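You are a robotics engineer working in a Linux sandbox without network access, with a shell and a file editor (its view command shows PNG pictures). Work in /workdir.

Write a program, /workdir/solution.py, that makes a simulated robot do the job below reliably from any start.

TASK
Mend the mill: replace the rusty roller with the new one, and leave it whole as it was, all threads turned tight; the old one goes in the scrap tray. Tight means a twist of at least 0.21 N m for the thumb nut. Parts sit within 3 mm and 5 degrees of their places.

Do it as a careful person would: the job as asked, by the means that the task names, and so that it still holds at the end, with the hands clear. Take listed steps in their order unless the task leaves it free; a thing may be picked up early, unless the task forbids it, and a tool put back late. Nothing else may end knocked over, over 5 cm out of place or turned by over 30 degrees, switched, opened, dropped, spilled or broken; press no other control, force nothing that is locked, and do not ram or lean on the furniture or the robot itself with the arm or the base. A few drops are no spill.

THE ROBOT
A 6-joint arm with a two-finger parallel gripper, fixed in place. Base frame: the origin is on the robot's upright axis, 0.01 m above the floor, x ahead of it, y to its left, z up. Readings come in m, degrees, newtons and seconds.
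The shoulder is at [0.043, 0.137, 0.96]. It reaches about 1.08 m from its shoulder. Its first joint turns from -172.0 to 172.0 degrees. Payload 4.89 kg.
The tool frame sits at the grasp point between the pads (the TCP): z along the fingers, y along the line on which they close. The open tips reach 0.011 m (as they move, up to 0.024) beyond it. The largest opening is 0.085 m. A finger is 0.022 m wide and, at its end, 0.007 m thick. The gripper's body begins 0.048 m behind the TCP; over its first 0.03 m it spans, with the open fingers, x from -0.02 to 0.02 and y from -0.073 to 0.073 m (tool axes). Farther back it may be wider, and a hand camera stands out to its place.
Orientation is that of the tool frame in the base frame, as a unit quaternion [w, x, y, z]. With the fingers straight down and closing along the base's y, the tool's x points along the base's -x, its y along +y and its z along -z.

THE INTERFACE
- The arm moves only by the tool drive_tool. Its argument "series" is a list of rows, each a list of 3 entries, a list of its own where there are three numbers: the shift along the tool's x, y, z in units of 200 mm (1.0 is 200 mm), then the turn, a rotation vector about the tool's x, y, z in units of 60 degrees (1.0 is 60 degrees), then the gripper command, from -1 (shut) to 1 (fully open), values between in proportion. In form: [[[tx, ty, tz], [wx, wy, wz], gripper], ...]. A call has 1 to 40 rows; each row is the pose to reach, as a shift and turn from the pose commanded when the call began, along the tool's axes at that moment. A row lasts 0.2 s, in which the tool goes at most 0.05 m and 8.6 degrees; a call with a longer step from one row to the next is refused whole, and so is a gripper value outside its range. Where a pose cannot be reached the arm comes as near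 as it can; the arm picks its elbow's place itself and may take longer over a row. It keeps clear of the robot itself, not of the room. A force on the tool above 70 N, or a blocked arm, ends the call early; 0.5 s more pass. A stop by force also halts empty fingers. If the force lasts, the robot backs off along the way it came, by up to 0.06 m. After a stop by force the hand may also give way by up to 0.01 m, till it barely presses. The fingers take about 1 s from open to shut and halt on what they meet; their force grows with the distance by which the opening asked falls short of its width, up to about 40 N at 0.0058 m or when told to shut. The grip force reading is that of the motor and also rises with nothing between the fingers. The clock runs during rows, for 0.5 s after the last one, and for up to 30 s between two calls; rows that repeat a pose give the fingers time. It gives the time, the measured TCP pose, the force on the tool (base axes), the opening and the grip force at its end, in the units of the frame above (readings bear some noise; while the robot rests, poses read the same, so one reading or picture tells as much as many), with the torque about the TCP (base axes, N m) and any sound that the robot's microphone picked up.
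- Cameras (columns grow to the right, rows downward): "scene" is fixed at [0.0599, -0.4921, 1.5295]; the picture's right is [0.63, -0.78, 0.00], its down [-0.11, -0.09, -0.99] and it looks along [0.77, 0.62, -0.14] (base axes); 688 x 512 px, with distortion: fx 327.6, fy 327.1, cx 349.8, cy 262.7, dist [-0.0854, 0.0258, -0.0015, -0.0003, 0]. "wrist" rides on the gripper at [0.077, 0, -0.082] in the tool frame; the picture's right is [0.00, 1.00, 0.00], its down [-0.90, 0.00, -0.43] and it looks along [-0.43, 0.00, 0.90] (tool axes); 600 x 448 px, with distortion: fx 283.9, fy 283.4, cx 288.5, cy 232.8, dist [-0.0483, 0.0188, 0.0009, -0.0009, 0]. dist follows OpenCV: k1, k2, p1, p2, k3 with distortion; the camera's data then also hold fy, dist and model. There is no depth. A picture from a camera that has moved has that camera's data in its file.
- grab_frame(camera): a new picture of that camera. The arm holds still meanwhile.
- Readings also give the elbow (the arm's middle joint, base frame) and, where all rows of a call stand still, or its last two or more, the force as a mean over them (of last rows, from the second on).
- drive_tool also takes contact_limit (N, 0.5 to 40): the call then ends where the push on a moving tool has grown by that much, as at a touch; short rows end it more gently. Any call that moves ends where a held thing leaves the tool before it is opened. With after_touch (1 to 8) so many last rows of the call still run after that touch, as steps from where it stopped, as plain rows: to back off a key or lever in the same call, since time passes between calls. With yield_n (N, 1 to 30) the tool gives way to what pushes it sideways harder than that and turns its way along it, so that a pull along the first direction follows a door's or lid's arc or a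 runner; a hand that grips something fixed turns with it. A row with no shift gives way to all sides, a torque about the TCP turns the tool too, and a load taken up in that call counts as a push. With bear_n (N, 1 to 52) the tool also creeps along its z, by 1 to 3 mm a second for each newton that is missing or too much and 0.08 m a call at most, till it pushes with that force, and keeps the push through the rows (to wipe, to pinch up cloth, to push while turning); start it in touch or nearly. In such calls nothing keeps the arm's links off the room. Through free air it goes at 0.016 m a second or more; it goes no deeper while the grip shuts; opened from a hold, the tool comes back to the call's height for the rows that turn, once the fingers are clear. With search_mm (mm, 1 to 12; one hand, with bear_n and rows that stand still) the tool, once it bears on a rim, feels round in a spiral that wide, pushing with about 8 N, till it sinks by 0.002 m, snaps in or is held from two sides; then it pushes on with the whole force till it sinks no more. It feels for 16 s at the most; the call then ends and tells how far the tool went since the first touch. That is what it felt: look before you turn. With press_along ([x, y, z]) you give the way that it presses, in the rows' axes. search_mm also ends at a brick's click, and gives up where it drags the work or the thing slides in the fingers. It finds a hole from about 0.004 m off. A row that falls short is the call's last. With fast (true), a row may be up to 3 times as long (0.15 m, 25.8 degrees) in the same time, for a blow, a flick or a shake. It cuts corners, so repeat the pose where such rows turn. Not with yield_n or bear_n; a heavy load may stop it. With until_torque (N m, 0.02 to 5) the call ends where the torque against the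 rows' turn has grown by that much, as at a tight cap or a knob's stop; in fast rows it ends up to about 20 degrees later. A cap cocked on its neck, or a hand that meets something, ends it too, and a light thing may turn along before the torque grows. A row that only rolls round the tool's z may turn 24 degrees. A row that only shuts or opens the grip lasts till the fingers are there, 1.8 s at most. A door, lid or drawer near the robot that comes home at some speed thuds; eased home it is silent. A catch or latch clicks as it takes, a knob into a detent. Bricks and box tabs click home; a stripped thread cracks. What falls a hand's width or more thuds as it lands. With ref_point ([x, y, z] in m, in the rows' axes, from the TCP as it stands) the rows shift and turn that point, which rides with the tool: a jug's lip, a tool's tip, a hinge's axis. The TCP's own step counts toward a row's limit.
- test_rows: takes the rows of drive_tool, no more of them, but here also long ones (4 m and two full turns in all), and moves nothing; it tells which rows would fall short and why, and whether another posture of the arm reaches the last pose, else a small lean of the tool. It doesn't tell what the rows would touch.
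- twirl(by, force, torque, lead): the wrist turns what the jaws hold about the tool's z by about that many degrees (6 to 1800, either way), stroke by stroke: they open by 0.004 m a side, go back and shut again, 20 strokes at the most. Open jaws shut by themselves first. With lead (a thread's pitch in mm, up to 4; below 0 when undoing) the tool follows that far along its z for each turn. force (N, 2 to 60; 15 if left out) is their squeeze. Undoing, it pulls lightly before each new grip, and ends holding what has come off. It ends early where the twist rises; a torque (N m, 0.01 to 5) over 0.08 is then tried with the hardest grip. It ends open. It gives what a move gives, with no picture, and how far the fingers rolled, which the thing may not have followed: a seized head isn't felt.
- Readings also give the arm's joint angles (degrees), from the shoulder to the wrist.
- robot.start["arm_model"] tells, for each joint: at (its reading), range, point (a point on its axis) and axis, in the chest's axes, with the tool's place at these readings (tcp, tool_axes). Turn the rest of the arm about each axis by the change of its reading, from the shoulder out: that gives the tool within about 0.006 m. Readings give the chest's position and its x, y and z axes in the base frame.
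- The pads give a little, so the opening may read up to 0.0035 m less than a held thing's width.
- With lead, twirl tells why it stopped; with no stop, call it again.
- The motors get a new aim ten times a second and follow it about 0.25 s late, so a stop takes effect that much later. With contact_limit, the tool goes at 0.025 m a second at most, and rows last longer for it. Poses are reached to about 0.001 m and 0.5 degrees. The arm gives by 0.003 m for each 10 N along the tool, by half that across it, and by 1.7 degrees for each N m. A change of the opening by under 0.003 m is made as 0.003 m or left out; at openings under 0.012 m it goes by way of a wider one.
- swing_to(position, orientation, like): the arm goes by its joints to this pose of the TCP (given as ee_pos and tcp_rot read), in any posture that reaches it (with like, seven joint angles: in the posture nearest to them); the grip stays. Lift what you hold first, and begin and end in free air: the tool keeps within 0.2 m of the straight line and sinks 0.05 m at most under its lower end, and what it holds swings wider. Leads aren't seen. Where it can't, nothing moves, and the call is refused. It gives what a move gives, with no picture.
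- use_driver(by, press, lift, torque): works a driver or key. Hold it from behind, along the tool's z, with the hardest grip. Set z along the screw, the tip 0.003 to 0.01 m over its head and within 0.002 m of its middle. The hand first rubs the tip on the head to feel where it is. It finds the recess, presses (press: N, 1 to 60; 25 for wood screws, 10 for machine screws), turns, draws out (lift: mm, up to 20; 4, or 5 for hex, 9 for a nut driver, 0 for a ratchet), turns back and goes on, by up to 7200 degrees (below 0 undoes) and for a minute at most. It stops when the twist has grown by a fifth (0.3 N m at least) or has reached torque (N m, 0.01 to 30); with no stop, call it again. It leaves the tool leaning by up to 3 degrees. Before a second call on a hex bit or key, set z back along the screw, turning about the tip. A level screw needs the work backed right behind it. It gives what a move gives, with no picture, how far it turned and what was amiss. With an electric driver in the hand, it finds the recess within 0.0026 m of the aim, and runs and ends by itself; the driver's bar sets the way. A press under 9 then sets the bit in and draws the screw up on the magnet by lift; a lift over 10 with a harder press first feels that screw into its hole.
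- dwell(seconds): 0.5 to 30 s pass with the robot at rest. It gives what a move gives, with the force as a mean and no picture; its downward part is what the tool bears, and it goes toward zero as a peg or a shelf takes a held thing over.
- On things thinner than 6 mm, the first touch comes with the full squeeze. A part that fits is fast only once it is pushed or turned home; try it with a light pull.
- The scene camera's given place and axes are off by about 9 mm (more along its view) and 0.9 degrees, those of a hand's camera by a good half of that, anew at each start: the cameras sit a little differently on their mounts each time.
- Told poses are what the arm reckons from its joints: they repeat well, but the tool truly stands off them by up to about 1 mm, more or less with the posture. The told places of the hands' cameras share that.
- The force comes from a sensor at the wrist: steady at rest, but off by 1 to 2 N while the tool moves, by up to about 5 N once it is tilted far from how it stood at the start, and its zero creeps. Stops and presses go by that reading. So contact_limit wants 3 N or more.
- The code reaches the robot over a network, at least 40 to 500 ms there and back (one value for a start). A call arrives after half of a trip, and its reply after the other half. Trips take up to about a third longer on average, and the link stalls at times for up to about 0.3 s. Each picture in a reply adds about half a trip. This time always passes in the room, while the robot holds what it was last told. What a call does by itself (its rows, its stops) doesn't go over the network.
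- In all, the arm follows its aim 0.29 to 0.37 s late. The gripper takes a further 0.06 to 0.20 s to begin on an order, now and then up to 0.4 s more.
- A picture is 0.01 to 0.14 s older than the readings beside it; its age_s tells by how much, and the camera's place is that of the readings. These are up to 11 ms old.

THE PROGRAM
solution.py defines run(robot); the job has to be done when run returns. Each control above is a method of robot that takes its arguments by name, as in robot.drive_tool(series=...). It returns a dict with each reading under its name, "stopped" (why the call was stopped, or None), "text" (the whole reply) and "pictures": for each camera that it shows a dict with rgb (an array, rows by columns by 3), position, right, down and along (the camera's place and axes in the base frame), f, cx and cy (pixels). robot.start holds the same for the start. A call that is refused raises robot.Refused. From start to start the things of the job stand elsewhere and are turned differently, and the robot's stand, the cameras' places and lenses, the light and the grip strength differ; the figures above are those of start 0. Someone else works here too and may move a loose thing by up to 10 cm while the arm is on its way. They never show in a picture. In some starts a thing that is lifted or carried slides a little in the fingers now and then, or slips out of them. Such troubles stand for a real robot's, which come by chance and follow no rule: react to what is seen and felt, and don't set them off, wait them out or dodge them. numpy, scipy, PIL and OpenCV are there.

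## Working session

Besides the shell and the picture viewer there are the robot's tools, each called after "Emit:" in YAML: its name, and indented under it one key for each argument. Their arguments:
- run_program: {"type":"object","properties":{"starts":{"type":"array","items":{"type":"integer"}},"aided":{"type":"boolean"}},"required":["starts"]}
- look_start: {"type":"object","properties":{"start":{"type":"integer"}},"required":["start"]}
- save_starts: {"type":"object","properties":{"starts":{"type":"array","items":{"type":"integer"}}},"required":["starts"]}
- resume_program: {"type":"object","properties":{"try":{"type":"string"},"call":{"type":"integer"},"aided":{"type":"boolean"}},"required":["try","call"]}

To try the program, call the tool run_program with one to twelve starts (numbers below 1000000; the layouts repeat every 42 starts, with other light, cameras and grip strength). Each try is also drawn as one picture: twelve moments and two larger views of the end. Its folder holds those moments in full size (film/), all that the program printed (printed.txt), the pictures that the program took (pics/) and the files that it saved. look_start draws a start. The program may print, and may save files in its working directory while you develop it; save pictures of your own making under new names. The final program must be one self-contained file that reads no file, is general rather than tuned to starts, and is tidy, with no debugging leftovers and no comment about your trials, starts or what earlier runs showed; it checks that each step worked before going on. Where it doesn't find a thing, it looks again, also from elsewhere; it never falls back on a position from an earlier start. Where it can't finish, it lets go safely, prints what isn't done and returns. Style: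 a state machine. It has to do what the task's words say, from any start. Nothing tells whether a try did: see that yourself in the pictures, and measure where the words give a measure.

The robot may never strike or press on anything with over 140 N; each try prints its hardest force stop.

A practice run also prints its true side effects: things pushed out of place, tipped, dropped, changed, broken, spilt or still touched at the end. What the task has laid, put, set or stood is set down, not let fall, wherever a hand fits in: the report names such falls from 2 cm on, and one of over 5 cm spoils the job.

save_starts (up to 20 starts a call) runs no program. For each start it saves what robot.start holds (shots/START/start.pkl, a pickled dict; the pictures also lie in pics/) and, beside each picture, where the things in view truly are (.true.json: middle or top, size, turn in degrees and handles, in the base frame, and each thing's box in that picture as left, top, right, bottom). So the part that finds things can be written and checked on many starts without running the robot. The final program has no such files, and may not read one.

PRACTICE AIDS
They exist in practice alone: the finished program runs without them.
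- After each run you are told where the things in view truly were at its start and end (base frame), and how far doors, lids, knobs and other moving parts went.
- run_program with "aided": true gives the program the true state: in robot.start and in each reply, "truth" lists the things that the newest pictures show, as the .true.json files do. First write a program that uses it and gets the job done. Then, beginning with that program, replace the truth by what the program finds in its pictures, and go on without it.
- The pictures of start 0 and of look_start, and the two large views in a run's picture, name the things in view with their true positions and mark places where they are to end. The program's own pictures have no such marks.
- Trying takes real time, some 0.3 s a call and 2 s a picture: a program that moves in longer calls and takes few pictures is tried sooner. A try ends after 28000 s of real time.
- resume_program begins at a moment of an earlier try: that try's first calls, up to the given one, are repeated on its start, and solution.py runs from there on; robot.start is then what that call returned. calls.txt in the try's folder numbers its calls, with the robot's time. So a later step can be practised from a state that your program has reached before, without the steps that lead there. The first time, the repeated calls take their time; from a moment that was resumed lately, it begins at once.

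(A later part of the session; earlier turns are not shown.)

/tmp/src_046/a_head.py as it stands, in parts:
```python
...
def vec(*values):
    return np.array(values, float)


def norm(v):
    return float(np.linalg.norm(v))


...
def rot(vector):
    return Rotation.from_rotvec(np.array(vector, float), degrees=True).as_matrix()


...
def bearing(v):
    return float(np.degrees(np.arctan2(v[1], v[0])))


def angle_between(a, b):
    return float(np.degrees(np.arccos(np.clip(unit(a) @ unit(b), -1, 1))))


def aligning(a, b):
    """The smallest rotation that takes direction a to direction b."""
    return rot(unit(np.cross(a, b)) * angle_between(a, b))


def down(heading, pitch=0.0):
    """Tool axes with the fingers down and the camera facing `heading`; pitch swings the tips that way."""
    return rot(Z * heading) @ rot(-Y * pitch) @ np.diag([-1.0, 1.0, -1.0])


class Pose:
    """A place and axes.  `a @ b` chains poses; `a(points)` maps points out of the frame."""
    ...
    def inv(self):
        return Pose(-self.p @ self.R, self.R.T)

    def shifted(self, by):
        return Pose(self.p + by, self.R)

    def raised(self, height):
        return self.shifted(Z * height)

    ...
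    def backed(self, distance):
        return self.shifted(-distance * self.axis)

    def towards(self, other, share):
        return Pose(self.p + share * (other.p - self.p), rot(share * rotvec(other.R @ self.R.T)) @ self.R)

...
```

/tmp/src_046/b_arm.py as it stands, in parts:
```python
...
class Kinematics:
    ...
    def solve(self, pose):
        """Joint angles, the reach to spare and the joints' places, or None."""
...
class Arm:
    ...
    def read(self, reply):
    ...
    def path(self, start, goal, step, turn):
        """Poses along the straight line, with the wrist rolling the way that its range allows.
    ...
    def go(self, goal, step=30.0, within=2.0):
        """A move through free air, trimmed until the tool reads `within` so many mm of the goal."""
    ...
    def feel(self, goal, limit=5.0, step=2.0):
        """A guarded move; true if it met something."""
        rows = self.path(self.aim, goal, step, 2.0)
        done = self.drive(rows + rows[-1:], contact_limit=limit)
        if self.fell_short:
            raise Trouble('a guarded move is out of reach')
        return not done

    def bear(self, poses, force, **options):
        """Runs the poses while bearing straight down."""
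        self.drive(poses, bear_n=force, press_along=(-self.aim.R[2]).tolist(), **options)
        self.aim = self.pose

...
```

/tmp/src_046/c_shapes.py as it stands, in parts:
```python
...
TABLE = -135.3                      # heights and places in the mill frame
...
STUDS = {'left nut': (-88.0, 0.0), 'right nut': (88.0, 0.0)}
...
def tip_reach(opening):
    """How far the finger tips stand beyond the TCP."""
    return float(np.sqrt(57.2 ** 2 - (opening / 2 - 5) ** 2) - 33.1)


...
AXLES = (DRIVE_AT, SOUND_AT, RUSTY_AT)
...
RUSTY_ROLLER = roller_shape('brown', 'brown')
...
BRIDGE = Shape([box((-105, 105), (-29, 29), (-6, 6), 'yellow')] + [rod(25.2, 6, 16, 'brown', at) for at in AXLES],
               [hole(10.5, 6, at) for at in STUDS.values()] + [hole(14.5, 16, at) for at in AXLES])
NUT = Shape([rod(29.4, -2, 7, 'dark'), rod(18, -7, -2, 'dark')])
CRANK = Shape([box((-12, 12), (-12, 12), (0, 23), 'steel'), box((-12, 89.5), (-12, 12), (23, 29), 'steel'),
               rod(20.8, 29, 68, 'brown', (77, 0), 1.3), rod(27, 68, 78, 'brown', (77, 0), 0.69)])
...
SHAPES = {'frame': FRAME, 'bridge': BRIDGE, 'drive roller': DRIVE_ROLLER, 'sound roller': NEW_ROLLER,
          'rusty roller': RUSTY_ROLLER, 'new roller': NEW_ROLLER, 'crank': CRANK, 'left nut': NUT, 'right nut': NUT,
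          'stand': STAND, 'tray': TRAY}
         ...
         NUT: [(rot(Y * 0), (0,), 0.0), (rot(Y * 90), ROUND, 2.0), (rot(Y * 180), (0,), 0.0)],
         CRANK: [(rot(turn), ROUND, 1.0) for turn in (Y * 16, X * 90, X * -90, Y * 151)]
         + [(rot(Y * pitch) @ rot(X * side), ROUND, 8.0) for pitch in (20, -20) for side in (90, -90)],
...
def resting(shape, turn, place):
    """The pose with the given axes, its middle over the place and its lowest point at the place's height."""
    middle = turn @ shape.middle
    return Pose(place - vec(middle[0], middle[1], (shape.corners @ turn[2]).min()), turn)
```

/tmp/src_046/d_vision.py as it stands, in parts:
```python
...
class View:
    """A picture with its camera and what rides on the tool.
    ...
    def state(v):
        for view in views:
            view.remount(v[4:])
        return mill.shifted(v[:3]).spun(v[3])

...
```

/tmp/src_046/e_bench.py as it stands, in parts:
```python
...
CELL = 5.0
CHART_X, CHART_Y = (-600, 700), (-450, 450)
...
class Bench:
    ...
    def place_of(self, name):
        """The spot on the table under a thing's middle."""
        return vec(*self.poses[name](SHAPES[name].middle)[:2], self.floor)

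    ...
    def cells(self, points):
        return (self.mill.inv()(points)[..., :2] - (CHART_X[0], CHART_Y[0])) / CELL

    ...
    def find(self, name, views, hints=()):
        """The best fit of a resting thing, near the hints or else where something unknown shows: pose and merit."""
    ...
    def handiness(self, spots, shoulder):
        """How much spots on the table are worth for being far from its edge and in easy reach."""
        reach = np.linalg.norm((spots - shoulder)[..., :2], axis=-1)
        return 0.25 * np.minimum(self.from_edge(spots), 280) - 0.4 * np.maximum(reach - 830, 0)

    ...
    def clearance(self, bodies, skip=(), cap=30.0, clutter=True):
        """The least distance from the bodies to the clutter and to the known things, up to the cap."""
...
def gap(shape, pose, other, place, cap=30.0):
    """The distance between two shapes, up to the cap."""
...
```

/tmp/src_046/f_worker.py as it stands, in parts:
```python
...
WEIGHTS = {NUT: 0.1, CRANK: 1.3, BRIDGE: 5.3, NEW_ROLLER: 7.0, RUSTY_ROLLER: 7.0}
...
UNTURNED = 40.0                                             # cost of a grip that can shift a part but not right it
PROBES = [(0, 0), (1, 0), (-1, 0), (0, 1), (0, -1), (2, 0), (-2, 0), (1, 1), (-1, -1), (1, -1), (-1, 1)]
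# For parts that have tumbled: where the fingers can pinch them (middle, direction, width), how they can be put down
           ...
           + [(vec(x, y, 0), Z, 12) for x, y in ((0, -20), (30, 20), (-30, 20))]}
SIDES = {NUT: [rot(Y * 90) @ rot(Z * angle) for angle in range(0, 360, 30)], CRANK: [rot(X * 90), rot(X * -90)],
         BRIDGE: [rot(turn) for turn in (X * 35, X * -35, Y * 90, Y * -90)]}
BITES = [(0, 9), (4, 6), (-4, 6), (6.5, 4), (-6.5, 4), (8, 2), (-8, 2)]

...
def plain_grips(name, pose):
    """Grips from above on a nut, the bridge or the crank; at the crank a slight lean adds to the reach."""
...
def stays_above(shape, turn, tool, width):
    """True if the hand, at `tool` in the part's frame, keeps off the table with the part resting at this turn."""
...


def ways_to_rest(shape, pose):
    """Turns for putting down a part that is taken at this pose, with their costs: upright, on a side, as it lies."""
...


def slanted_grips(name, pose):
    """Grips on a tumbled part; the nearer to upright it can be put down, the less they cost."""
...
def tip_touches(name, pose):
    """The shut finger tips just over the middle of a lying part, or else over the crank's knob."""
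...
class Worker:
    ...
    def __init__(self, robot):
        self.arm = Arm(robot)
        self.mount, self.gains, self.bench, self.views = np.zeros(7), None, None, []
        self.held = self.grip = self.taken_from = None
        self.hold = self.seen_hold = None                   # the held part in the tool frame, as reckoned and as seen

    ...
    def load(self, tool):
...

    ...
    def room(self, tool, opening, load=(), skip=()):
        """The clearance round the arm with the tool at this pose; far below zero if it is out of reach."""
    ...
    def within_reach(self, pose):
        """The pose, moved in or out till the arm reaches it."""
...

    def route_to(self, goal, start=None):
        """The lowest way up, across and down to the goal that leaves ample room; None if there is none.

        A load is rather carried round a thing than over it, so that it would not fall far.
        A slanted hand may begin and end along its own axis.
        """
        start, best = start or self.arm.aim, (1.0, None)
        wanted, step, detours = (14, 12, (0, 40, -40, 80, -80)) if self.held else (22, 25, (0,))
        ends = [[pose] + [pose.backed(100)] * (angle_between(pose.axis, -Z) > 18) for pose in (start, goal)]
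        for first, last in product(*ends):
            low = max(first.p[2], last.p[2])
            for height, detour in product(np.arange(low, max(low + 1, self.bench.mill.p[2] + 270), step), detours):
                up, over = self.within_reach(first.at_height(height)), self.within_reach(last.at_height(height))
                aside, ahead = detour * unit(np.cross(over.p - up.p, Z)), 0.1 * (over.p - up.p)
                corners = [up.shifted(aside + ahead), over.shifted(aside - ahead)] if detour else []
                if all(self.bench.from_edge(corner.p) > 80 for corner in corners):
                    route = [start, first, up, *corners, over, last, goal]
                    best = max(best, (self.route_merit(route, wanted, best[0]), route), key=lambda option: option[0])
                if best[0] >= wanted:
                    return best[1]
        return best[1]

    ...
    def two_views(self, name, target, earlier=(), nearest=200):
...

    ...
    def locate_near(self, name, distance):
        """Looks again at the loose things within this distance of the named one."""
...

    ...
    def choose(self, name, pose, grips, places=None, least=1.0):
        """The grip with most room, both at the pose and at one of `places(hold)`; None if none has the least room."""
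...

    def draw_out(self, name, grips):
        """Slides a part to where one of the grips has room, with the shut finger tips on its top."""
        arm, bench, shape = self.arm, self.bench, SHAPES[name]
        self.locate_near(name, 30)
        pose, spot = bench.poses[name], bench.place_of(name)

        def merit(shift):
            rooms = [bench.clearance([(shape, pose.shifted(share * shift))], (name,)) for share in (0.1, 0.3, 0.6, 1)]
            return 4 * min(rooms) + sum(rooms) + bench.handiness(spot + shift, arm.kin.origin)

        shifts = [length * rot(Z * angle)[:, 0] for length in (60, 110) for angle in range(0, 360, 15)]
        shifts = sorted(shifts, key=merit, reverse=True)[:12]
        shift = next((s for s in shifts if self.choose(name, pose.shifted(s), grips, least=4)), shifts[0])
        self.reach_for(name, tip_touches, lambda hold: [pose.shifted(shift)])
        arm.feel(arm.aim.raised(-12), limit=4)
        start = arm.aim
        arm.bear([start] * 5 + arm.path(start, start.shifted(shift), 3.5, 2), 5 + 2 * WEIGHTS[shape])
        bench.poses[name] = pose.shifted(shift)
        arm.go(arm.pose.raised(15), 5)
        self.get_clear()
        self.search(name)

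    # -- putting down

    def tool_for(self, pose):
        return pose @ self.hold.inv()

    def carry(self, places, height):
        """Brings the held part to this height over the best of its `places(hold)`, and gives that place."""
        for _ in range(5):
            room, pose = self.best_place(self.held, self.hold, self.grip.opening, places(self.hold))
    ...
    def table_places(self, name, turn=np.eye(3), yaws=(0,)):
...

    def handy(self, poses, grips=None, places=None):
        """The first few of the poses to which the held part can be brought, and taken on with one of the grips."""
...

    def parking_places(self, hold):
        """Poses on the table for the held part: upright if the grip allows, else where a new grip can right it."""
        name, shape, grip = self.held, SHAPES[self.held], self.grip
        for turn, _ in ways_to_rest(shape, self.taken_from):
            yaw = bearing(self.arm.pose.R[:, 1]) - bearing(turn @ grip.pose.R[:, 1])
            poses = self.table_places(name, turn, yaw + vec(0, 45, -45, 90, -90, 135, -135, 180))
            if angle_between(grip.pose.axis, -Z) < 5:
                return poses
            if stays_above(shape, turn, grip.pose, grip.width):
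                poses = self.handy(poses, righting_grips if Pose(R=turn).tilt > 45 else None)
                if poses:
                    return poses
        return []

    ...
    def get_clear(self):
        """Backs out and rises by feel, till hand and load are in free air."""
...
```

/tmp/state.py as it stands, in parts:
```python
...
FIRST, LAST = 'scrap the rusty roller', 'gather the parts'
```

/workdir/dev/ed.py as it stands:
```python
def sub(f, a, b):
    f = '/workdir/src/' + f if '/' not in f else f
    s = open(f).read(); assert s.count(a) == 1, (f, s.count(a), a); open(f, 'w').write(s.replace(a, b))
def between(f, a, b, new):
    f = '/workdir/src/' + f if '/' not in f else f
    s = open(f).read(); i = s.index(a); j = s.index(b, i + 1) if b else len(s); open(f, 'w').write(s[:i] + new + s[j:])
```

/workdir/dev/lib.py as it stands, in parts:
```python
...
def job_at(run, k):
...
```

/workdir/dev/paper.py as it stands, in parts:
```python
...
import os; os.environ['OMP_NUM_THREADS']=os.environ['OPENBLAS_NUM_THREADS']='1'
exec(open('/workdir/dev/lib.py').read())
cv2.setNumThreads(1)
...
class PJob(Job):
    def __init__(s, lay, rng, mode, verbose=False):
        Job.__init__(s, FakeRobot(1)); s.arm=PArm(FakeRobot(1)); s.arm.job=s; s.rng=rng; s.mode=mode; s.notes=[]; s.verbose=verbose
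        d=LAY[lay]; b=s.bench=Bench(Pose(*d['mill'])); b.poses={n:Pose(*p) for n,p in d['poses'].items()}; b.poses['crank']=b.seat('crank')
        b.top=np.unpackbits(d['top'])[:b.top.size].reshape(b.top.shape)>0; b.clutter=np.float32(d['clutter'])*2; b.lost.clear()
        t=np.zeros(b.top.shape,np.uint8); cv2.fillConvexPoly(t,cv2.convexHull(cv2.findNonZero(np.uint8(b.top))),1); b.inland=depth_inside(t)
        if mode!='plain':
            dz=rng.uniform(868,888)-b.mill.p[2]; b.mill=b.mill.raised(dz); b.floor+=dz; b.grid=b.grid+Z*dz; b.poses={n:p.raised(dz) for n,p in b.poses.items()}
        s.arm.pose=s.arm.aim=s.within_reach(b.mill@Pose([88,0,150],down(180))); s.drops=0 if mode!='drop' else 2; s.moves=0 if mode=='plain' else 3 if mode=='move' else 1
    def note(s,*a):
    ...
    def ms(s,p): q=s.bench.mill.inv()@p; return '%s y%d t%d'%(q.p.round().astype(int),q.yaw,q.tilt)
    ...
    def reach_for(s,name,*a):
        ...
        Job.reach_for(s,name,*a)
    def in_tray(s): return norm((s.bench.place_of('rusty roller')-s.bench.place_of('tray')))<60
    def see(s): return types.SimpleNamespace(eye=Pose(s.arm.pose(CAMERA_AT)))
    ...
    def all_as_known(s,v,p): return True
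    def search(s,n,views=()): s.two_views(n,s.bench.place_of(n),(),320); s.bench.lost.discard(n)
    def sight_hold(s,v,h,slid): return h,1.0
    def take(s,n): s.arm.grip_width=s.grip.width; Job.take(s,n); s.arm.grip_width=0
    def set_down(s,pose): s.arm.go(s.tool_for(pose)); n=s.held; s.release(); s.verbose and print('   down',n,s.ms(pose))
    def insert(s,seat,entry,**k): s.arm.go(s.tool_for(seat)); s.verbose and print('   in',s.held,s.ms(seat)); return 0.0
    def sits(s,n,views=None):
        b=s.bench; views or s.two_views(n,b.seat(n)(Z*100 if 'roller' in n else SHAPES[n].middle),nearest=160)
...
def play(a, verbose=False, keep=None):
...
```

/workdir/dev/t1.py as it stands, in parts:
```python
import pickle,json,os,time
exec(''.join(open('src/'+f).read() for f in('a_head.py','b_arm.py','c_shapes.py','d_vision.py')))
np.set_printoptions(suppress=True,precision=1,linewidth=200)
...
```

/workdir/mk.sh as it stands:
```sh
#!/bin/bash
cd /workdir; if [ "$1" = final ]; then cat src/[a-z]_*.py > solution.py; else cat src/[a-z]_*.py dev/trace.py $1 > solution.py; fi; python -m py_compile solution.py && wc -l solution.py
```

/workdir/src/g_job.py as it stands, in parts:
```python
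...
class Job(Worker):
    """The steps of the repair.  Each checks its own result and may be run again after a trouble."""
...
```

```bash
cd /workdir; python - <<'E'
exec(open('dev/ed.py').read())
sub('c_shapes.py','X * -90, Y * 151)','X * -90, Y * -151)')
sub('f_worker.py','''        name, shape, grip = self.held, SHAPES[self.held], self.grip
        for turn, _ in ways_to_rest(shape, self.taken_from):
            yaw = bearing(self.arm.pose.R[:, 1]) - bearing(turn @ grip.pose.R[:, 1])
            poses = self.table_places(name, turn, yaw + vec(0, 45, -45, 90, -90, 135, -135, 180))
            if angle_between(grip.pose.axis, -Z) < 5:
                return poses
            if stays_above(shape, turn, grip.pose, grip.width):
                poses = self.handy(poses, righting_grips if Pose(R=turn).tilt > 45 else None)
''','''        name, shape, grip = self.held, SHAPES[self.held], self.grip
        for turn, _ in ways_to_rest(shape, self.taken_from):
            yaw, tilt = bearing(self.arm.pose.R[:, 1]) - bearing(turn @ grip.pose.R[:, 1]), Pose(R=turn).tilt
            poses = self.table_places(name, turn, yaw + vec(0, 45, -45, 90, -90, 135, -135, 180))
            if any(np.allclose(grip.pose.p, plain.pose.p) for plain in plain_grips(name, self.taken_from)):
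                return poses
            if stays_above(shape, turn, grip.pose, grip.width):
                poses = self.handy(poses, plain_grips if tilt < 20 else righting_grips if tilt > 45 else None)
''')
E
timeout 280 python dev/paper.py drop 13 | awk '/FELL bridge/{f=1} f' | head -40 | cut -c1-200; timeout 280 python dev/paper.py drop 28 | awk '/FELL bridge/{f=1} f' | head -30 | cut -c1-200
```

```text
FELL bridge [-330   -5 -119] y151 t180
   down bridge [  61 -135  -30] y106 t89
   down bridge [-303  -31 -114] y106 t34
   down bridge [-303  -31 -114] y106 t35
   down bridge [-303  -31 -114] y106 t35
   down bridge [-303  -31 -114] y106 t35
   down bridge [-303  -31 -114] y106 t35
== clear the tray 37
== draw the rusty roller 37
   in rusty roller [ 225  -31 -128] y-3 t0
== scrap the rusty roller 39
   down rusty roller [ 285  102 -111] y-157 t85
== gather the parts 42
   down bridge [-303  -31 -114] y106 t35
   down bridge [-303  -31 -114] y106 t35
   down bridge [-303  -31 -114] y106 t35
   down bridge [-303  -31 -114] y106 t35
   down bridge [-303  -31 -114] y106 t35
   down bridge [-303  -31 -114] y106 t35
== fit the new roller 52
   in new roller [  34  -17 -120] y119 t0
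== put on the bridge 53
   down bridge [-303  -31 -114] y106 t35
   down bridge [-303  -31 -114] y106 t35
   down bridge [-303  -31 -114] y106 t35
   down bridge [-303  -31 -114] y106 t35
   down bridge [-303  -31 -114] y106 t35
   down bridge [-303  -31 -114] y106 t35
!put on the bridge: the hand has no room at the bridge
      reach_for < reach_for < pick < put_on < fit_bridge < play
== put on the bridge 62
   down bridge [-303  -31 -114] y106 t35
   down bridge [-303  -31 -114] y107 t35
   down bridge [-303  -31 -115] y108 t35
   down bridge [-302  -31 -117] y115 t36
!put on the bridge: the hand has no room at the bridge
      reach_for < reach_for < draw_out < set_upright < pick < put_on < fit_bridge < play
== put on the bridge 69
!put on the bridge: the hand has no room at the bridge
      reach_for < reach_for < draw_out < set_upright < pick < put_on < fit_bridge < play
```

```bash
cd /workdir; kill -- -$(cat /tmp/bash_jobs.1000/0e65d856f061/pid); wc -l /tmp/p_drop.txt; grep FAIL /tmp/p_drop.txt | sed -E 's/ +/ /g' | cut -c1-420 | tail -n +7; python - <<'E'
exec(open('dev/ed.py').read())
sub('/workdir/dev/paper.py',"    def search(s,n,views=()): s.two_views(n,s.bench.place_of(n),(),320); s.bench.lost.discard(n)\n","""    def search(s,n,views=()):
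        b=s.bench; p=b.poses[n]
        if n=='bridge' and 5<p.tilt<50: b.poses[n]=resting(BRIDGE,rot(Z*p.yaw),b.place_of(n))
        with suppress(NoView): s.two_views(n,b.place_of(n),(),320)
        b.lost.discard(n)
""")
E
(timeout 550 python -u dev/paper.py drop 18 > /tmp/a18.txt &  timeout 550 python -u dev/paper.py drop 28 > /tmp/a28.txt; wait); for f in /tmp/a18.txt /tmp/a28.txt; do awk '/FELL bridge/{f=1} f' $f | uniq | head -36 | cut -c1-160; done
```

```text
70 /tmp/p_drop.txt
drop 64 L22 FAIL 26s MOVE right nut [ 51 -89 -128] y23 t0 | !seat the bushes: there is no free way for the arm
FELL bridge [ 100  132 -119] y1 t180
== put on the bridge 27
FELL bridge [  92  187 -119] y141 t180
   down bridge [ 44 127 -30] y141 t89
   down bridge [-283  -30 -114] y96 t35
   in bridge [0 0 0] y0 t0
== tighten the left nut 62
   in left nut [-88   0  20] y-53 t0
== tighten the right nut 62
   down right nut [ 180   70 -128] y23 t0
   in right nut [88  0 20] y87 t0
== seat the bushes 69
== put on the crank 69
   in crank [ 0 17 17] y-75 t0
== check the tray 70
== withdraw 70
drop 18 L18 ok 70s MOVE right nut [ 139   67 -128] y23 t0 | FELL bridge [ 100  132 -119] y1 t180 | FELL bridge [  92  187 -119] y141 t180
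FELL bridge [-383   46 -119] y176 t180
   down bridge [-257   66  -30] y131 t89
   down bridge [-322   28 -114] y131 t34
MOVE crank [-113  121 -132] y-122 t15
   in bridge [0 0 0] y0 t0
== tighten the left nut 18
   in left nut [-88   0  20] y106 t0
== tighten the right nut 18
   in right nut [88  0 20] y64 t0
== seat the bushes 19
== put on the crank 19
   down crank [-154  111 -132] y-122 t15
   in crank [ 0 17 17] y-75 t0
== check the tray 24
== withdraw 24
drop 28 L28 ok 24s FELL rusty roller [ 267 -168 -116] y150 t85 | FELL bridge [-383   46 -119] y176 t180 | MOVE crank [-113  121 -132] y-122 t15
```

```bash
cd /workdir; cat > /tmp/t.py <<'E'
import sys; sys.argv=['x']
exec(open('/workdir/dev/paper.py').read())
keep=[]; print(play(('drop',64),False,keep)); j=keep[0]; b=j.bench; mill=b.mill; print(mill.p, j.ms(j.arm.aim), j.arm.width)
for at in AXLES:
    for h in (105,15,-75,-165):
        t=mill@Pose([*at,16+tip_reach(14)],down(h)); s=j.arm.kin.solve(t.raised(35))
        print(at,h,'room14 %.1f'%j.room(t.raised(35),14),'room now %.1f'%j.room(t.raised(35),j.arm.width),'spare %.1f roll %.0f'%(s['spare'],s['roll']), bool(j.route_to(t.raised(35))))
zs={}
for d in sorted(glob.glob('/workdir/runs/0[34]*_start*/v014.pkl')):
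    e=pickle.load(open(d,'rb'))
    if e['mill']: zs.setdefault(int(d.split('start')[1].split('/')[0])%42,set()).add(tuple((e['mill'][0]/3).round().astype(int)*3))
for l in (8,11,22,36): print(l,[tuple(map(int,z)) for z in zs[l]])
E
python /tmp/t.py
```

```text
drop 64 L22 FAIL 23s MOVE right nut [  51  -89 -128] y23 t0 | !seat the bushes: there is no free way for the arm
[ 90.48 867.62 886.87] [ 0 17 85] y-75 t180 14.0
(0.0, 17.0) 105 room14 8.9 room now 8.9 spare 4.8 roll -31 False
(0.0, 17.0) 15 room14 8.9 room now 8.9 spare 4.8 roll 59 False
(0.0, 17.0) -75 room14 8.9 room now 8.9 spare 4.8 roll 149 False
(0.0, 17.0) -165 room14 8.9 room now 8.9 spare 4.8 roll -121 False
(-34.0, -17.0) 105 room14 22.8 room now 22.8 spare 40.8 roll -29 False
(-34.0, -17.0) 15 room14 26.5 room now 26.5 spare 40.8 roll 61 False
(-34.0, -17.0) -75 room14 22.8 room now 22.8 spare 40.8 roll 151 False
(-34.0, -17.0) -165 room14 26.5 room now 26.5 spare 40.8 roll -119 False
(34.0, -17.0) 105 room14 26.5 room now 26.5 spare 32.6 roll -33 False
(34.0, -17.0) 15 room14 22.8 room now 22.8 spare 32.6 roll 57 False
(34.0, -17.0) -75 room14 26.5 room now 26.5 spare 32.6 roll 147 False
(34.0, -17.0) -165 room14 22.8 room now 22.8 spare 32.6 roll -123 False
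8 [(855, -150, 882), (855, -150, 867), (855, -153, 864)]
11 [(642, 591, 882), (642, 591, 870)]
22 [(90, 867, 873), (90, 867, 870)]
36 [(150, 858, 870)]
```

```bash
cd /workdir; python - <<'E'
exec(open('dev/ed.py').read())
sub('f_worker.py','start, best = start or self.arm.aim, (1.0, None)','start, best = start or self.within_reach(self.arm.aim), (1.0, None)')
sub('/workdir/dev/paper.py',"dz=rng.uniform(868,888)-b.mill.p[2];","dz=dict(high=892,low=860).get(mode,rng.uniform(868,888))-b.mill.p[2];")
sub('/workdir/dev/paper.py',"s.moves=0 if mode=='plain' else 3 if mode=='move' else 1","s.moves=dict(move=3,drop=1).get(mode,0)")
import pickle,glob
z=sorted(round(pickle.load(open(d,'rb'))['mill'][0][2]) for d in glob.glob('/workdir/runs/0[234]*_start*/v014.pkl') if pickle.load(open(d,'rb')).get('mill')); print(z[:6],z[-8:])
E
python dev/paper.py high 0 42 > /tmp/p_high.txt; python dev/paper.py low 0 42 > /tmp/p_low.txt; cat /tmp/p_high.txt /tmp/p_low.txt | grep -v ' ok ' | cut -c1-300
```

```text
[865, 865, 866, 866, 866, 866] [884, 884, 884, 884, 885, 885, 885, 885]
high 22 L22 FAIL 14s !tighten the right nut: there is no free place for the right nut
```

```bash
cd /workdir; cat > /tmp/t.py <<'E'
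import sys; sys.argv=['x']
src=open('/workdir/dev/paper.py').read()
for z in (885,887,889,892):
    exec(src.replace('high=892','high=%d'%z)); keep=[]; print(z,play(('high',22),False,keep))
j=keep[0]; b=j.bench
for h in (18+20.5+24,18+20.5+12):
    print([round(j.arm.kin.solve(b.mill@Pose([88,0,h],down(a)))['spare'],1) for a in (0,45,90)])
print([round(j.arm.kin.solve(b.mill@Pose([0,17,17+27.5+h],down(105)))['spare'],1) for h in (27,39)])
E
python /tmp/t.py; grep -h -o 'out of reach.*' runs/04*/log.txt | sort | uniq -c | sort -rn | head -5; grep -n "kin.reaches" src/*.py | cut -c1-170
```

```text
885 high 22 L22 ok 16s 
887 high 22 L22 ok 16s 
889 high 22 L22 ok 15s 
892 high 22 L22 FAIL 15s !tighten the right nut: there is no free place for the right nut
[8.8, 8.8, 8.8]
[12.2, 12.2, 12.2]
[4.4, 0.7]
src/f_worker.py:127:        if not self.arm.kin.reaches(tool):
src/f_worker.py:141:        return next((pose.shifted(inward * s) for s in shifts if self.arm.kin.reaches(pose.shifted(inward * s))), pose)
src/f_worker.py:220:            tool = next((t for t in tools if self.lowest(t) > skyline and self.arm.kin.reaches(t, 15, 160)
src/f_worker.py:313:            if room > best[0] and self.arm.kin.reaches(tool, roll=165):
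```

```bash
cd /workdir && python dev/paper.py drop 70 250 > /tmp/p_drop.txt; grep -c ' ok ' /tmp/p_drop.txt
```

```text
Still running in the background as job /tmp/bash_jobs.1000/a000ce4d5736 (pid 8833).
```

```bash
sleep 575
```

```text
(no output)
```

```bash
sleep 575
```

```text
(no output)
```

```bash
sleep 575
```

```text
(no output)
```

```bash
sleep 575
```

```text
(no output)
```

```bash
sleep 570; wc -l /tmp/p_drop.txt; grep -c ' ok ' /tmp/p_drop.txt; grep -c ' warn ' /tmp/p_drop.txt; grep -o FELL /tmp/p_drop.txt | wc -l; grep FAIL /tmp/p_drop.txt | sed -E 's/ +/ /g' | cut -c1-420
```

```text
159 /tmp/p_drop.txt
137
8
208
drop 78 L36 FAIL 25s MOVE crank [-177 -26 -132] y-83 t15 | FELL bridge [ -15 114 -119] y166 t180 | !put on the bridge: the hand has no room at the bridge
drop 92 L8 FAIL 185s MOVE new roller [ 107 99 -135] y106 t0 | FELL crank [-168 155 -100] y-52 t151 | FELL rusty roller [ 402 -28 -111] y-60 t85 | !put on the crank: the hand has no room at the crank | !put on the crank: there is no place to look from | !put on the crank: there is no free way for the arm
drop 126 L0 FAIL 41s FELL right nut [ 74 89 -121] y-41 t89 | !undo the right nut: the hand has no room at the right nut | MOVE left nut [-169 31 -128] y103 t0 | FELL crank [ 364 84 -132] y147 t15 | !gather the parts: the hand has no room at the right nut
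drop 123 L39 FAIL 241s MOVE new roller [ 50 -105 -135] y8 t0 | FELL crank [ -57 188 -122] y-65 t89 | FELL crank [-206 134 -100] y-67 t150 | !put on the crank: the hand has no room at the crank | !put on the crank: a guarded move is out of reach | !put on the crank: there is no place to look from
drop 130 L4 FAIL 18s MOVE new roller [ 231 -111 -135] y100 t0 | FELL left nut [-77 29 -92] y49 t89 | FELL right nut [ 227 40 -128] y121 t0 | !tighten the left nut: the hand has no room at the left nut
drop 134 L8 FAIL 166s MOVE crank [ -93 120 -132] y-128 t15 | FELL new roller [ 91 127 -115] y-76 t85 | FELL crank [-294 31 -100] y50 t150 | !put on the crank: the hand has no room at the crank | !put on the crank: there is no free way for the arm
drop 137 L11 FAIL 142s FELL crank [-195 36 -100] y-49 t151 | MOVE crank [-246 -105 -100] y101 t151 | FELL rusty roller [ 297 37 -115] y-134 t85 | !put on the crank: the hand has no room at the crank | !put on the crank: there is no free place for the crank
drop 157 L31 FAIL 255s FELL crank [ 27 132 -100] y79 t151 | FELL bridge [-275 -22 -129] y92 t0 | MOVE bridge [-221 -49 -129] y115 t0 | !put on the crank: the hand has no room at the crank | !put on the crank: a guarded move is out of reach | !put on the crank: there is no place to look from | !put on the crank: there is no free way for the arm
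drop 164 L38 FAIL 207s FELL crank [-152 -141 -100] y28 t151 | MOVE crank [-376 78 -100] y-17 t151 | FELL right nut [ 161 18 -128] y176 t0 | !put on the crank: the hand has no room at the crank | !put on the crank: a guarded move is out of reach
drop 165 L39 FAIL 200s FELL crank [ 94 139 -100] y96 t151 | MOVE new roller [ 101 -100 -135] y43 t0 | FELL left nut [-260 47 -128] y-69 t0 | !put on the crank: the hand has no room at the crank | !put on the crank: there is no free way for the arm | !put on the crank: there is no free place for the crank
drop 187 L19 FAIL 22s MOVE new roller [ 155 -155 -135] y-7 t0 | FELL bridge [ -70 -150 -129] y172 t0 | FELL left nut [ -56 33 -100] y-22 t0 | !tighten the left nut: the hand has no room at the left nut
drop 198 L30 FAIL 54s FELL left nut [ -55 30 -100] y87 t0 | MOVE crank [ -27 150 -132] y-147 t15 | FELL bridge [-237 40 -119] y-93 t180 | !tighten the left nut: the hand has no room at the left nut
drop 217 L7 FAIL 263s MOVE new roller [ 45 109 -135] y54 t0 | FELL rusty roller [ 293 -167 -115] y-145 t85 | FELL crank [ -81 165 -100] y-39 t151 | !put on the crank: the hand has no room at the crank | !put on the crank: there is no free way for the arm
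drop 223 L13 FAIL 23s FELL bridge [ -55 111 -119] y11 t180 | MOVE right nut [ 54 -98 -128] y-13 t0 | !put on the bridge: the hand has no room at the bridge
```

```bash
cd /workdir; kill -- -$(cat /tmp/bash_jobs.1000/a000ce4d5736/pid); (timeout 100 python -u dev/paper.py drop 157 > /tmp/a1.txt &  (for k in 78 126 187; do timeout 100 python -u dev/paper.py drop $k > /tmp/a$k.txt; done); wait); for f in /tmp/a1.txt /tmp/a78.txt /tmp/a126.txt /tmp/a187.txt; do echo "# $f"; awk '/FELL/{f=1} f' $f | grep -v '^==' | uniq | head -12 | cut -c1-160; done
```

```text
# /tmp/a1.txt
FELL crank [  27  132 -100] y79 t151
   down crank [  70  118 -100] y79 t151
   down left nut [-180   70 -128] y0 t0
   down right nut [ 180   70 -128] y0 t0
FELL bridge [-275  -22 -129] y92 t0
MOVE bridge [-221  -49 -129] y115 t0
   in rusty roller [ 225  -30 -128] y3 t0
   down rusty roller [ 382   25 -111] y-10 t85
   down crank [ 290  162 -100] y-100 t151
   down crank [  70  118 -100] y79 t151
   down crank [ 290  162 -100] y-100 t151
   down crank [  70  118 -100] y79 t151
# /tmp/a78.txt
FELL bridge [ -15  114 -119] y166 t180
!put on the bridge: the hand has no room at the bridge
      reach_for < reach_for < draw_out < set_upright < pick < put_on < fit_bridge < play
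!put on the bridge: the hand has no room at the bridge
      reach_for < reach_for < draw_out < set_upright < pick < put_on < fit_bridge < play
!put on the bridge: the hand has no room at the bridge
      reach_for < reach_for < draw_out < set_upright < pick < put_on < fit_bridge < play
!put on the bridge: the hand has no room at the bridge
      reach_for < reach_for < draw_out < set_upright < pick < put_on < fit_bridge < play
drop 78 L36 FAIL 25s MOVE crank [-177  -26 -132] y-83 t15 | FELL bridge [ -15  114 -119] y166 t180 | !put on the bridge: the hand has no room at the bridge
# /tmp/a126.txt
FELL right nut [  74   89 -121] y-41 t89
!undo the right nut: the hand has no room at the right nut
      reach_for < reach_for < draw_out < set_upright < take_off < <lambda> < play
   down bridge [-300  -50 -129] y90 t0
MOVE left nut [-169   31 -128] y103 t0
   in rusty roller [ 225  -31 -128] y46 t0
   down rusty roller [ 447   70 -112] y155 t85
FELL crank [ 364   84 -132] y147 t15
   down crank [ 170  157 -132] y-77 t15
!gather the parts: the hand has no room at the right nut
      reach_for < reach_for < draw_out < set_upright < take_off < gather < play
!gather the parts: the hand has no room at the right nut
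# /tmp/a187.txt
FELL bridge [ -70 -150 -129] y172 t0
   in rusty roller [ 225  -30 -128] y-5 t0
   down rusty roller [ 389   33 -111] y-166 t85
   in new roller [  34  -17 -120] y119 t0
   in bridge [0 0 0] y0 t0
FELL left nut [ -56   33 -100] y-22 t0
!tighten the left nut: the hand has no room at the left nut
      reach_for < reach_for < draw_out < set_upright < pick < fit_nut < <lambda> < play
!tighten the left nut: the hand has no room at the left nut
      reach_for < reach_for < draw_out < set_upright < pick < fit_nut < <lambda> < play
!tighten the left nut: the hand has no room at the left nut
      reach_for < reach_for < draw_out < set_upright < pick < fit_nut < <lambda> < play
```

```bash
cd /workdir; cat > /tmp/t.py <<'E'
import sys; sys.argv=['x']
exec(open('/workdir/dev/paper.py').read())
from collections import Counter
for turn in (Y*-151, X*90, X*-90):
    p=resting(CRANK,rot(turn),np.zeros(3)); gs=slanted_grips('crank',p)
    print(turn,Counter((g.width,int(g.cost//20)) for g in gs))
for k,n in ((78,'bridge'),(223,'bridge'),(126,'right nut'),(187,'left nut'),(198,'left nut'),(130,'left nut')):
    keep=[]; play(('drop',k),False,keep); j=keep[0]; b=j.bench; p=b.poses[n]; why=Counter(); best=[]
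    for g in tip_touches(n,p):
        t=p@g.pose
        r=[j.room(c,0,skip=(n,)) for c in (t,t.backed(45),t.raised(35))]
        best.append((round(min(r),1),[round(x) for x in r],round(angle_between(t.axis,-Z)),round(bearing(-(b.mill.inv()@t).R[:,0]))))
    print(k,j.ms(p),'clutter from y',[int(CHART_Y[0]+CELL*np.argmax(b.clutter[:,int(b.cells(p.p)[0])]>20))],sorted(best,reverse=True)[:3], max(best,key=lambda x:min(x[1][:2])))
    pickle.dump(({n:(q.p,q.R) for n,q in b.poses.items()},),open('/tmp/case%d.pkl'%k,'wb'))
E
python /tmp/t.py 2>&1 | sed 's/np.float[0-9]*//g'
```

```text
[  -0. -151.   -0.] Counter({(26, 2): 264, (24, 2): 143, (26, 1): 6})
[90.  0.  0.] Counter({(26, 2): 271, (8, 2): 96, (26, 0): 52})
[-90.  -0.  -0.] Counter({(26, 2): 271, (8, 2): 96, (26, 0): 52})
78 [ -15  114 -119] y166 t180 clutter from y [-450] [(4.9, [5, 12, 18], 15, -113), (2.2, [2, 12, 17], 15, -53), (-4.5, [-5, 1, 1], 40, 37)] (4.9, [5, 12, 18], 15, -113)
223 [ -55  111 -119] y11 t180 clutter from y [-450] [(19.3, [19, 28, 25], 15, -138), (19.3, [19, 21, 21], 15, 42), (16.1, [16, 16, 23], 15, -93)] (19.3, [19, 21, 21], 15, 42)
126 [  74   89 -121] y-41 t89 clutter from y [-450] [(16.6, [17, 30, 27], 0, -88), (14.7, [15, 24, 21], 15, 2), (14.7, [15, 24, 21], 15, -178)] (16.6, [17, 30, 27], 0, -88)
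187 [ -56   33 -100] y-22 t0 clutter from y [-450] [(-13.0, [-8, 8, -13], 50, -5), (-14.6, [-13, 4, -15], 50, 10), (-14.7, [-15, -6, -13], 40, 10)] (-13.0, [-8, 8, -13], 50, -5)
198 [ -55   30 -100] y87 t0 clutter from y [195] [(-1.4, [6, 15, -1], 30, -69), (-6.0, [-6, 5, -5], 15, 96), (-6.3, [-1, 6, -6], 30, -54)] (-1.4, [6, 15, -1], 30, -69)
130 [-77  29 -92] y49 t89 clutter from y [315] [(-12.6, [-13, -6, -6], 15, -4), (-13.1, [-13, -10, -11], 50, 56), (-13.3, [-13, -5, -5], 0, 41)] (-13.5, [-10, -4, -13], 50, 41)
```

```bash
cd /workdir; python - <<'E'
exec(open('dev/ed.py').read())
sub('f_worker.py','''SIDES = {NUT: [rot(Y * 90) @ rot(Z * angle) for angle in range(0, 360, 30)], CRANK: [rot(X * 90), rot(X * -90)],
''','''SIDES = {NUT: [rot(Y * 90) @ rot(Z * angle) for angle in range(0, 360, 30)],
         CRANK: [rot(X * side) @ rot(Y * pitch) for side, pitch in ((90, 0), (-90, 0), (55, -151), (-55, -151))],
''')
sub('f_worker.py','''        shifts = [length * rot(Z * angle)[:, 0] for length in (60, 110) for angle in range(0, 360, 15)]
        shifts = sorted(shifts, key=merit, reverse=True)[:12]
        shift = next((s for s in shifts if self.choose(name, pose.shifted(s), grips, least=4)), shifts[0])
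''','''        def can_follow(shift):
            return self.choose(name, pose, tip_touches, lambda hold: [pose.shifted(shift)])

        shifts = [length * rot(Z * angle)[:, 0] for length in (60, 110) for angle in range(0, 360, 15)]
        shifts.sort(key=merit, reverse=True)
        shifts = list(islice(filter(can_follow, shifts[:24]), 10)) or shifts[:1]
        shift = next((s for s in shifts if self.choose(name, pose.shifted(s), grips, least=4)), shifts[0])
''')
sub('/workdir/dev/paper.py',"        with suppress(NoView): s.two","""        if n=='crank' and 100<p.tilt<140: b.poses[n]=resting(CRANK,aligning(p.R[:,1],Z*p.R[2,1])@p.R,b.place_of(n))
        with suppress(NoView): s.two""")
sub('/workdir/dev/paper.py',"    def in_tray(s)","""    def draw_out(s,n,g):
        a=s.bench.poses[n]; Job.draw_out(s,n,g); p=s.bench.poses[n]
        s.note('DRAG',n,s.ms(p),'room %.0f'%min(s.bench.clearance([(SHAPES[n],a.towards(p,t))],(n,)) for t in np.arange(1,11)/10))
    def in_tray(s)""")
E
timeout 575 python dev/paper.py drop 78,223,126,157,137,134,217,164, | sed -E 's/ +/ /g' | cut -c1-420
```

```text
drop 223 L13 ok 51s FELL bridge [ -55 111 -119] y11 t180 | MOVE right nut [ 54 -98 -128] y-13 t0 | DRAG bridge [-114 99 -119] y11 t180 room 2 | FELL bridge [-299 129 -119] y-44 t180
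drop 78 L36 FAIL 108s MOVE crank [-177 -26 -132] y-83 t15 | FELL bridge [ -15 114 -119] y166 t180 | DRAG bridge [ 94 98 -119] y166 t180 room -2 | DRAG bridge [ 150 120 -119] y166 t180 room 7 | DRAG bridge [ 209 112 -119] y166 t180 room 30 | DRAG bridge [ 150 120 -119] y166 t180 room 30 | !put on the bridge: the hand has no room at the bridge
drop 126 L0 ok 62s FELL right nut [ 74 89 -121] y-41 t89 | DRAG right nut [ 31 130 -121] y-41 t89 room 14 | FELL rusty roller [ 321 59 -116] y-111 t85 | MOVE rusty roller [ 271 52 -116] y-110 t85
drop 157 L31 ok 34s FELL crank [ 27 132 -100] y79 t151 | FELL crank [-250 90 -122] y-68 t89 | MOVE left nut [-140 116 -128] y24 t0
drop 134 L8 ok 115s MOVE crank [ -93 120 -132] y-128 t15 | FELL new roller [ 91 127 -115] y-76 t85 | FELL crank [-294 31 -100] y50 t150
drop 137 L11 FAIL 159s FELL crank [-195 36 -100] y-49 t151 | MOVE crank [-246 -105 -100] y101 t151 | FELL rusty roller [ 297 37 -115] y-134 t85 | !put on the crank: the hand has no room at the crank | !put on the crank: there is no place to look from | !put on the crank: there is no free way for the arm
drop 217 L7 ok 47s MOVE new roller [ 45 109 -135] y54 t0 | FELL rusty roller [ 293 -167 -115] y-145 t85 | FELL crank [ -81 165 -100] y-39 t151
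drop 164 L38 ok 55s FELL crank [-152 -141 -100] y28 t151 | FELL crank [ -75 107 -122] y175 t89 | MOVE crank [-261 -115 -132] y105 t16
```

```bash
cd /workdir; cat > /tmp/t.py <<'E'
import sys; sys.argv=['x']
exec(open('/workdir/dev/paper.py').read())
j,v=job_at('047_start267',37); b=j.bench; print({n:(b.mill.inv()@p).p[:2].round() for n,p in b.poses.items() if n not in b.seated}, j.held)
def view(k):
    d=json.load(open('/workdir/runs/046_start267/pics/%03d_wrist.json'%k)); d['rgb']=cv2.imread('/workdir/runs/046_start267/pics/%03d_wrist.png'%k)[:,:,::-1].copy()
    return View(d,[],j.mount,j.gains)
n='rusty roller'; j.held=None
for ks in ((336,339,342,355),(382,385,388,413),(456,459,462,490),(531,536,539,566),(602,606,609,612)):
    vs=[view(k) for k in ks]; p,m=b.find(n,vs,[b.mill([165,-10,TABLE])]); b.poses[n]=p; q=b.mill.inv()@p
    print(q.p.round(),q(Z*136).round(),'%.2f'%m)
    for skip in ((n,),(n,*STUDS)):
        def merit(shift):
            rooms = [b.clearance([(RUSTY_ROLLER, p.shifted(share * shift))], skip) for share in (0.1, 0.3, 0.6, 1)]
            return 4 * min(rooms) + sum(rooms) + b.handiness(b.place_of(n) + shift, j.arm.kin.origin), min(rooms)
        sh=sorted([l*rot(Z*a)[:,0] for l in (60,110) for a in range(0,360,15)],key=merit,reverse=True)[:8]
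        print('   ',[(round(bearing(s@b.mill.R)),round(norm(s)),round(merit(s)[1]),int(bool(j.choose(n,p.shifted(s),body_grips,least=4)))) for s in sh])
E
python /tmp/t.py 2>&1 | sed 's/array//g' | cut -c1-260
```

```text
{'tray': ([413., -11.]), 'stand': ([225., -30.]), 'new roller': ([ 166., -121.]), 'crank': ([ 47., 143.]), 'left nut': ([-200.,   31.]), 'right nut': ([180.,  70.]), 'bridge': ([-300.,   10.]), 'rusty roller': ([224., -31.])} None
[ 133.  -66. -116.] [ 197.   54. -105.] 1.31
    [(-110, 60, 0, 0), (-110, 110, -2, 0), (55, 60, -6, 1), (100, 60, -7, 1), (-125, 60, -4, 0), (55, 110, -7, 1), (100, 110, -8, 1), (70, 60, -11, 1)]
    [(70, 110, 1, 1), (70, 60, 1, 1), (85, 110, -4, 1), (85, 60, -3, 1), (-110, 60, 0, 0), (100, 60, -5, 1), (55, 110, -7, 1), (-110, 110, -2, 0)]
[ 134.  -66. -117.] [ 198.   53. -105.] 1.35
    [(-110, 60, -2, 0), (-125, 60, -2, 0), (100, 60, -7, 1), (-110, 110, -3, 0), (55, 60, -8, 1), (55, 110, -9, 1), (100, 110, -8, 1), (70, 60, -11, 1)]
    [(70, 110, 1, 1), (70, 60, 1, 1), (85, 110, -4, 1), (85, 60, -2, 1), (-110, 60, -2, 0), (-125, 60, -2, 0), (100, 60, -6, 1), (-110, 110, -3, 0)]
[ 135.  -66. -117.] [ 199.   53. -105.] 1.25
    [(-125, 60, -2, 0), (-110, 60, -3, 1), (100, 60, -7, 1), (-110, 110, -3, 0), (55, 60, -8, 1), (70, 60, -10, 1), (100, 110, -8, 1), (115, 60, -11, 0)]
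    [(70, 110, 1, 1), (70, 60, 0, 1), (85, 110, -4, 1), (85, 60, -2, 1), (-125, 60, -2, 0), (-110, 60, -3, 1), (100, 60, -6, 1), (100, 110, -6, 1)]
[ 135.  -66. -117.] [ 199.   53. -105.] 1.26
    [(-125, 60, -2, 0), (-110, 60, -3, 1), (100, 60, -7, 1), (-110, 110, -3, 0), (55, 60, -8, 1), (70, 60, -10, 1), (115, 60, -11, 0), (100, 110, -9, 1)]
    [(70, 110, 1, 1), (70, 60, 0, 1), (85, 110, -3, 1), (85, 60, -2, 1), (-125, 60, -2, 0), (-110, 60, -3, 1), (100, 60, -6, 1), (100, 110, -6, 1)]
[ 135.  -52. -115.] [ 196.   70. -106.] 1.31
    [(-110, 60, 0, 0), (-110, 110, 1, 0), (-95, 60, -3, 0), (40, 110, -7, 1), (40, 60, -9, 1), (100, 60, -9, 0), (55, 60, -9, 1), (100, 110, -7, 1)]
    [(55, 110, 2, 1), (70, 110, 0, 1), (70, 60, 0, 1), (85, 110, -2, 1), (55, 60, -1, 1), (85, 60, -3, 1), (-110, 60, 0, 0), (-110, 110, 1, 0)]
```

```bash
cd /workdir; python - <<'E'
exec(open('dev/ed.py').read())
between('f_worker.py','    def draw_out(self','    # -- putting down','''    def way_out(self, name, grips):
        """The best shift for sliding a part to where one of the grips has room; a nut in its way is no hindrance."""
        bench, shape = self.bench, SHAPES[name]
        pose, spot = bench.poses[name], bench.place_of(name)

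        def merit(shift):
            rooms = [bench.clearance([(shape, pose.shifted(share * shift))], (name, *STUDS)) for share in STAGES]
            repeats = sum(norm(spot + shift - earlier) < 20 for earlier in self.slid_to)
            return 4 * min(rooms) + sum(rooms) + bench.handiness(spot + shift, self.arm.kin.origin) - 150 * repeats

        def can_follow(shift):
            return self.choose(name, pose, tip_touches, lambda hold: [pose.shifted(shift)])

        shifts = [length * rot(Z * angle)[:, 0] for length in (60, 110) for angle in range(0, 360, 15)]
        shifts.sort(key=merit, reverse=True)
        shifts = list(islice(filter(can_follow, shifts[:24]), 8)) or shifts[:1]
        return next((shift for shift in shifts if self.choose(name, pose.shifted(shift), grips, least=4)), shifts[0])

    def draw_out(self, name, grips):
        """Slides a part out of a tight spot, with the shut finger tips on its top."""
        arm, poses, shape = self.arm, self.bench.poses, SHAPES[name]
        self.locate_near(name, 30)
        pose, shift = poses[name], self.way_out(name, grips)
        self.slid_to.append(self.bench.place_of(name) + shift)
        self.reach_for(name, tip_touches, lambda hold: [pose.shifted(shift)])
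        arm.feel(arm.aim.raised(-12), limit=4)
        start = arm.aim
        arm.bear([start] * 5 + arm.path(start, start.shifted(shift), 3.5, 2), 5 + 2 * WEIGHTS[shape])
        swept = [nut for nut in STUDS if nut != name
                 and any(gap(shape, pose.shifted(share * shift), NUT, poses[nut]) < 1 for share in STAGES)]
        poses.update({part: poses[part].shifted(shift) for part in (name, *swept)})
        arm.go(arm.pose.raised(15), 5)
        self.get_clear()
        for part in (name, *swept):
            self.search(part)

''')
sub('f_worker.py','''        self.hold = self.seen_hold = None ''','''        self.slid_to = []                                   # where parts were to be slid to so far
        self.hold = self.seen_hold = None ''')
sub('f_worker.py','''PROBES = [(0, 0)''','''STAGES = (0.1, 0.3, 0.6, 1)                             # shares of a slide at which its room is checked
PROBES = [(0, 0)''')
E
awk 'length > 120' src/*.py; cat dev/inject.py dev/slips.py dev/res.py; (python dev/paper.py drop 250 400 > /tmp/p_drop.txt 2>&1 &)
```

```text
# ---- injected drops (practice only)
import random
D = dict(left=None)
_drive = Arm.drive
def drive_(self, poses, **o):
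    if D['left'] is not None and self.held_width and norm(poses[-1].p - self.aim.p) > 3 and 'bear_n' not in o:
        if D['left'] < min(len(poses), 36):
            k = D['left']; D['left'] = None
            steps = [self.aim.inv() @ p for p in (poses + poses[-1:] * 4)[:k + 4]]
            g = min(1, (self.held_width + 14) / 42.5 - 1)
            rows = [[(s.p / 200).tolist(), (rotvec(s.R) / 60).tolist(), g if i >= k + 1 else -1] for i, s in enumerate(steps)]
            j = T['job']; L('DROP', j.held, ms(poses[k] @ j.hold))
            self.read(self.robot.drive_tool(series=rows)); self.aim = self.pose; self.opening = self.width
            self.robot.dwell(seconds=3)
            raise Slipped('dropped')
        D['left'] -= min(len(poses), 36)
    return _drive(self, poses, **o)
Arm.drive = drive_
TN = {'crank': 'mill crank', 'left nut': 'thumb nut', 'right nut': 'thumb nut', 'bridge': 'bridge plate', 'rusty roller': 'rusty roller', 'new roller': 'roller'}
def true_place(job, name):
    b = job.bench; out = []
    for cam in ('wrist', 'scene'):
        for t in job.arm.robot.grab_frame(camera=cam).get('truth', []):
            if t['name'] == TN[name]:
                c = np.array(t['centre']) * 1000
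                if all(norm(p(SHAPES[n].middle) - c) > 8 for n, p in b.poses.items() if n != name and SHAPES[n] is SHAPES[name]): out.append((c, t))
        if out: return out[0]
    return None, None

P_DROP, MAX_DROPS = 0.3, 3
_take = Worker.take
def take_(self, name):
    D['left'] = None; _take(self, name)
    if 'seed' not in D: D['seed'] = 1; random.seed(str(self.arm.robot.start['pictures']['wrist']['f']) + str(self.arm.robot.start['ee_pos']))
    if D.get('n', 0) < MAX_DROPS and D.get('last') != name and random.random() < P_DROP: D['left'] = random.randrange(0, 34)
Worker.take = take_
_ff = Worker.find_fallen
def ff_(self):
    name = self.held; D['n'] = D.get('n', 0) + 1; D['last'] = name
    c, t = true_place(self, name)
    L('TRUE', name, 'unseen' if c is None else (self.bench.mill.inv()(c), t['tilt']))
    _ff(self)
Worker.find_fallen = ff_
_jaws = Arm.jaws
def jaws_(self, o): D['left'] = None; _jaws(self, o)
Arm.jaws = jaws_

# ---- resume: rebuild the job from a saved view
import base64, zlib
def run(robot):
    job = Job(Spy(robot)); d = pickle.loads(zlib.decompress(base64.b64decode(STATE)))
    b = job.bench = Bench(Pose(*d['mill'])); b.poses = {n: Pose(*p) for n, p in d['poses'].items()}; b.seated = d['seated']
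    b.top = np.unpackbits(d['top'])[:b.top.size].reshape(b.top.shape) > 0; b.clutter = np.float32(d['clutter']) * 2
    hull = np.zeros(b.top.shape, np.uint8); cv2.fillConvexPoly(hull, cv2.convexHull(cv2.findNonZero(np.uint8(b.top))), 1); b.inland = depth_inside(hull)
    job.mount, job.gains = d['mount'], d['gains']; b.lost.clear()
    state, troubles = FIRST, []
    try:
        while state != LAST and len(troubles) < TRIES:
            step, following = STATES[state]
            try:
                if troubles: job.recover(troubles[-1])
                step(job); state, troubles = following, []
            except (Trouble, robot.Refused) as trouble:
                print('Trouble in "%s": %s' % (state, trouble)); troubles.append(trouble)
    except Exception: print(traceback.format_exc()[-600:])
```

```bash
cd /workdir; cat > /tmp/t2.py <<'E'
import sys; sys.argv=['x']
exec(open('/workdir/dev/lib.py').read())
import zlib,base64
j,v=job_at('047_start267',37); b=j.bench
def view(k):
    d=json.load(open('/workdir/runs/046_start267/pics/%03d_wrist.json'%k)); d['rgb']=cv2.imread('/workdir/runs/046_start267/pics/%03d_wrist.png'%k)[:,:,::-1].copy()
    return View(d,[],j.mount,j.gains)
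p,m=b.find('rusty roller',[view(k) for k in (336,339,342,355)],[b.mill([165,-10,TABLE])])
d=dict(v.d); d.pop('pic'); d['poses']['rusty roller']=(p.p,p.R)
open('/tmp/state.py','w').write('\nSTATE = %r\nFIRST, LAST = %r, %r\n'%(base64.b64encode(zlib.compress(pickle.dumps(d))),'scrap the rusty roller','fit the new roller'))
E
python /tmp/t2.py; ./mk.sh "/tmp/state.py dev/res.py"
```

```text
2219 solution.py
```

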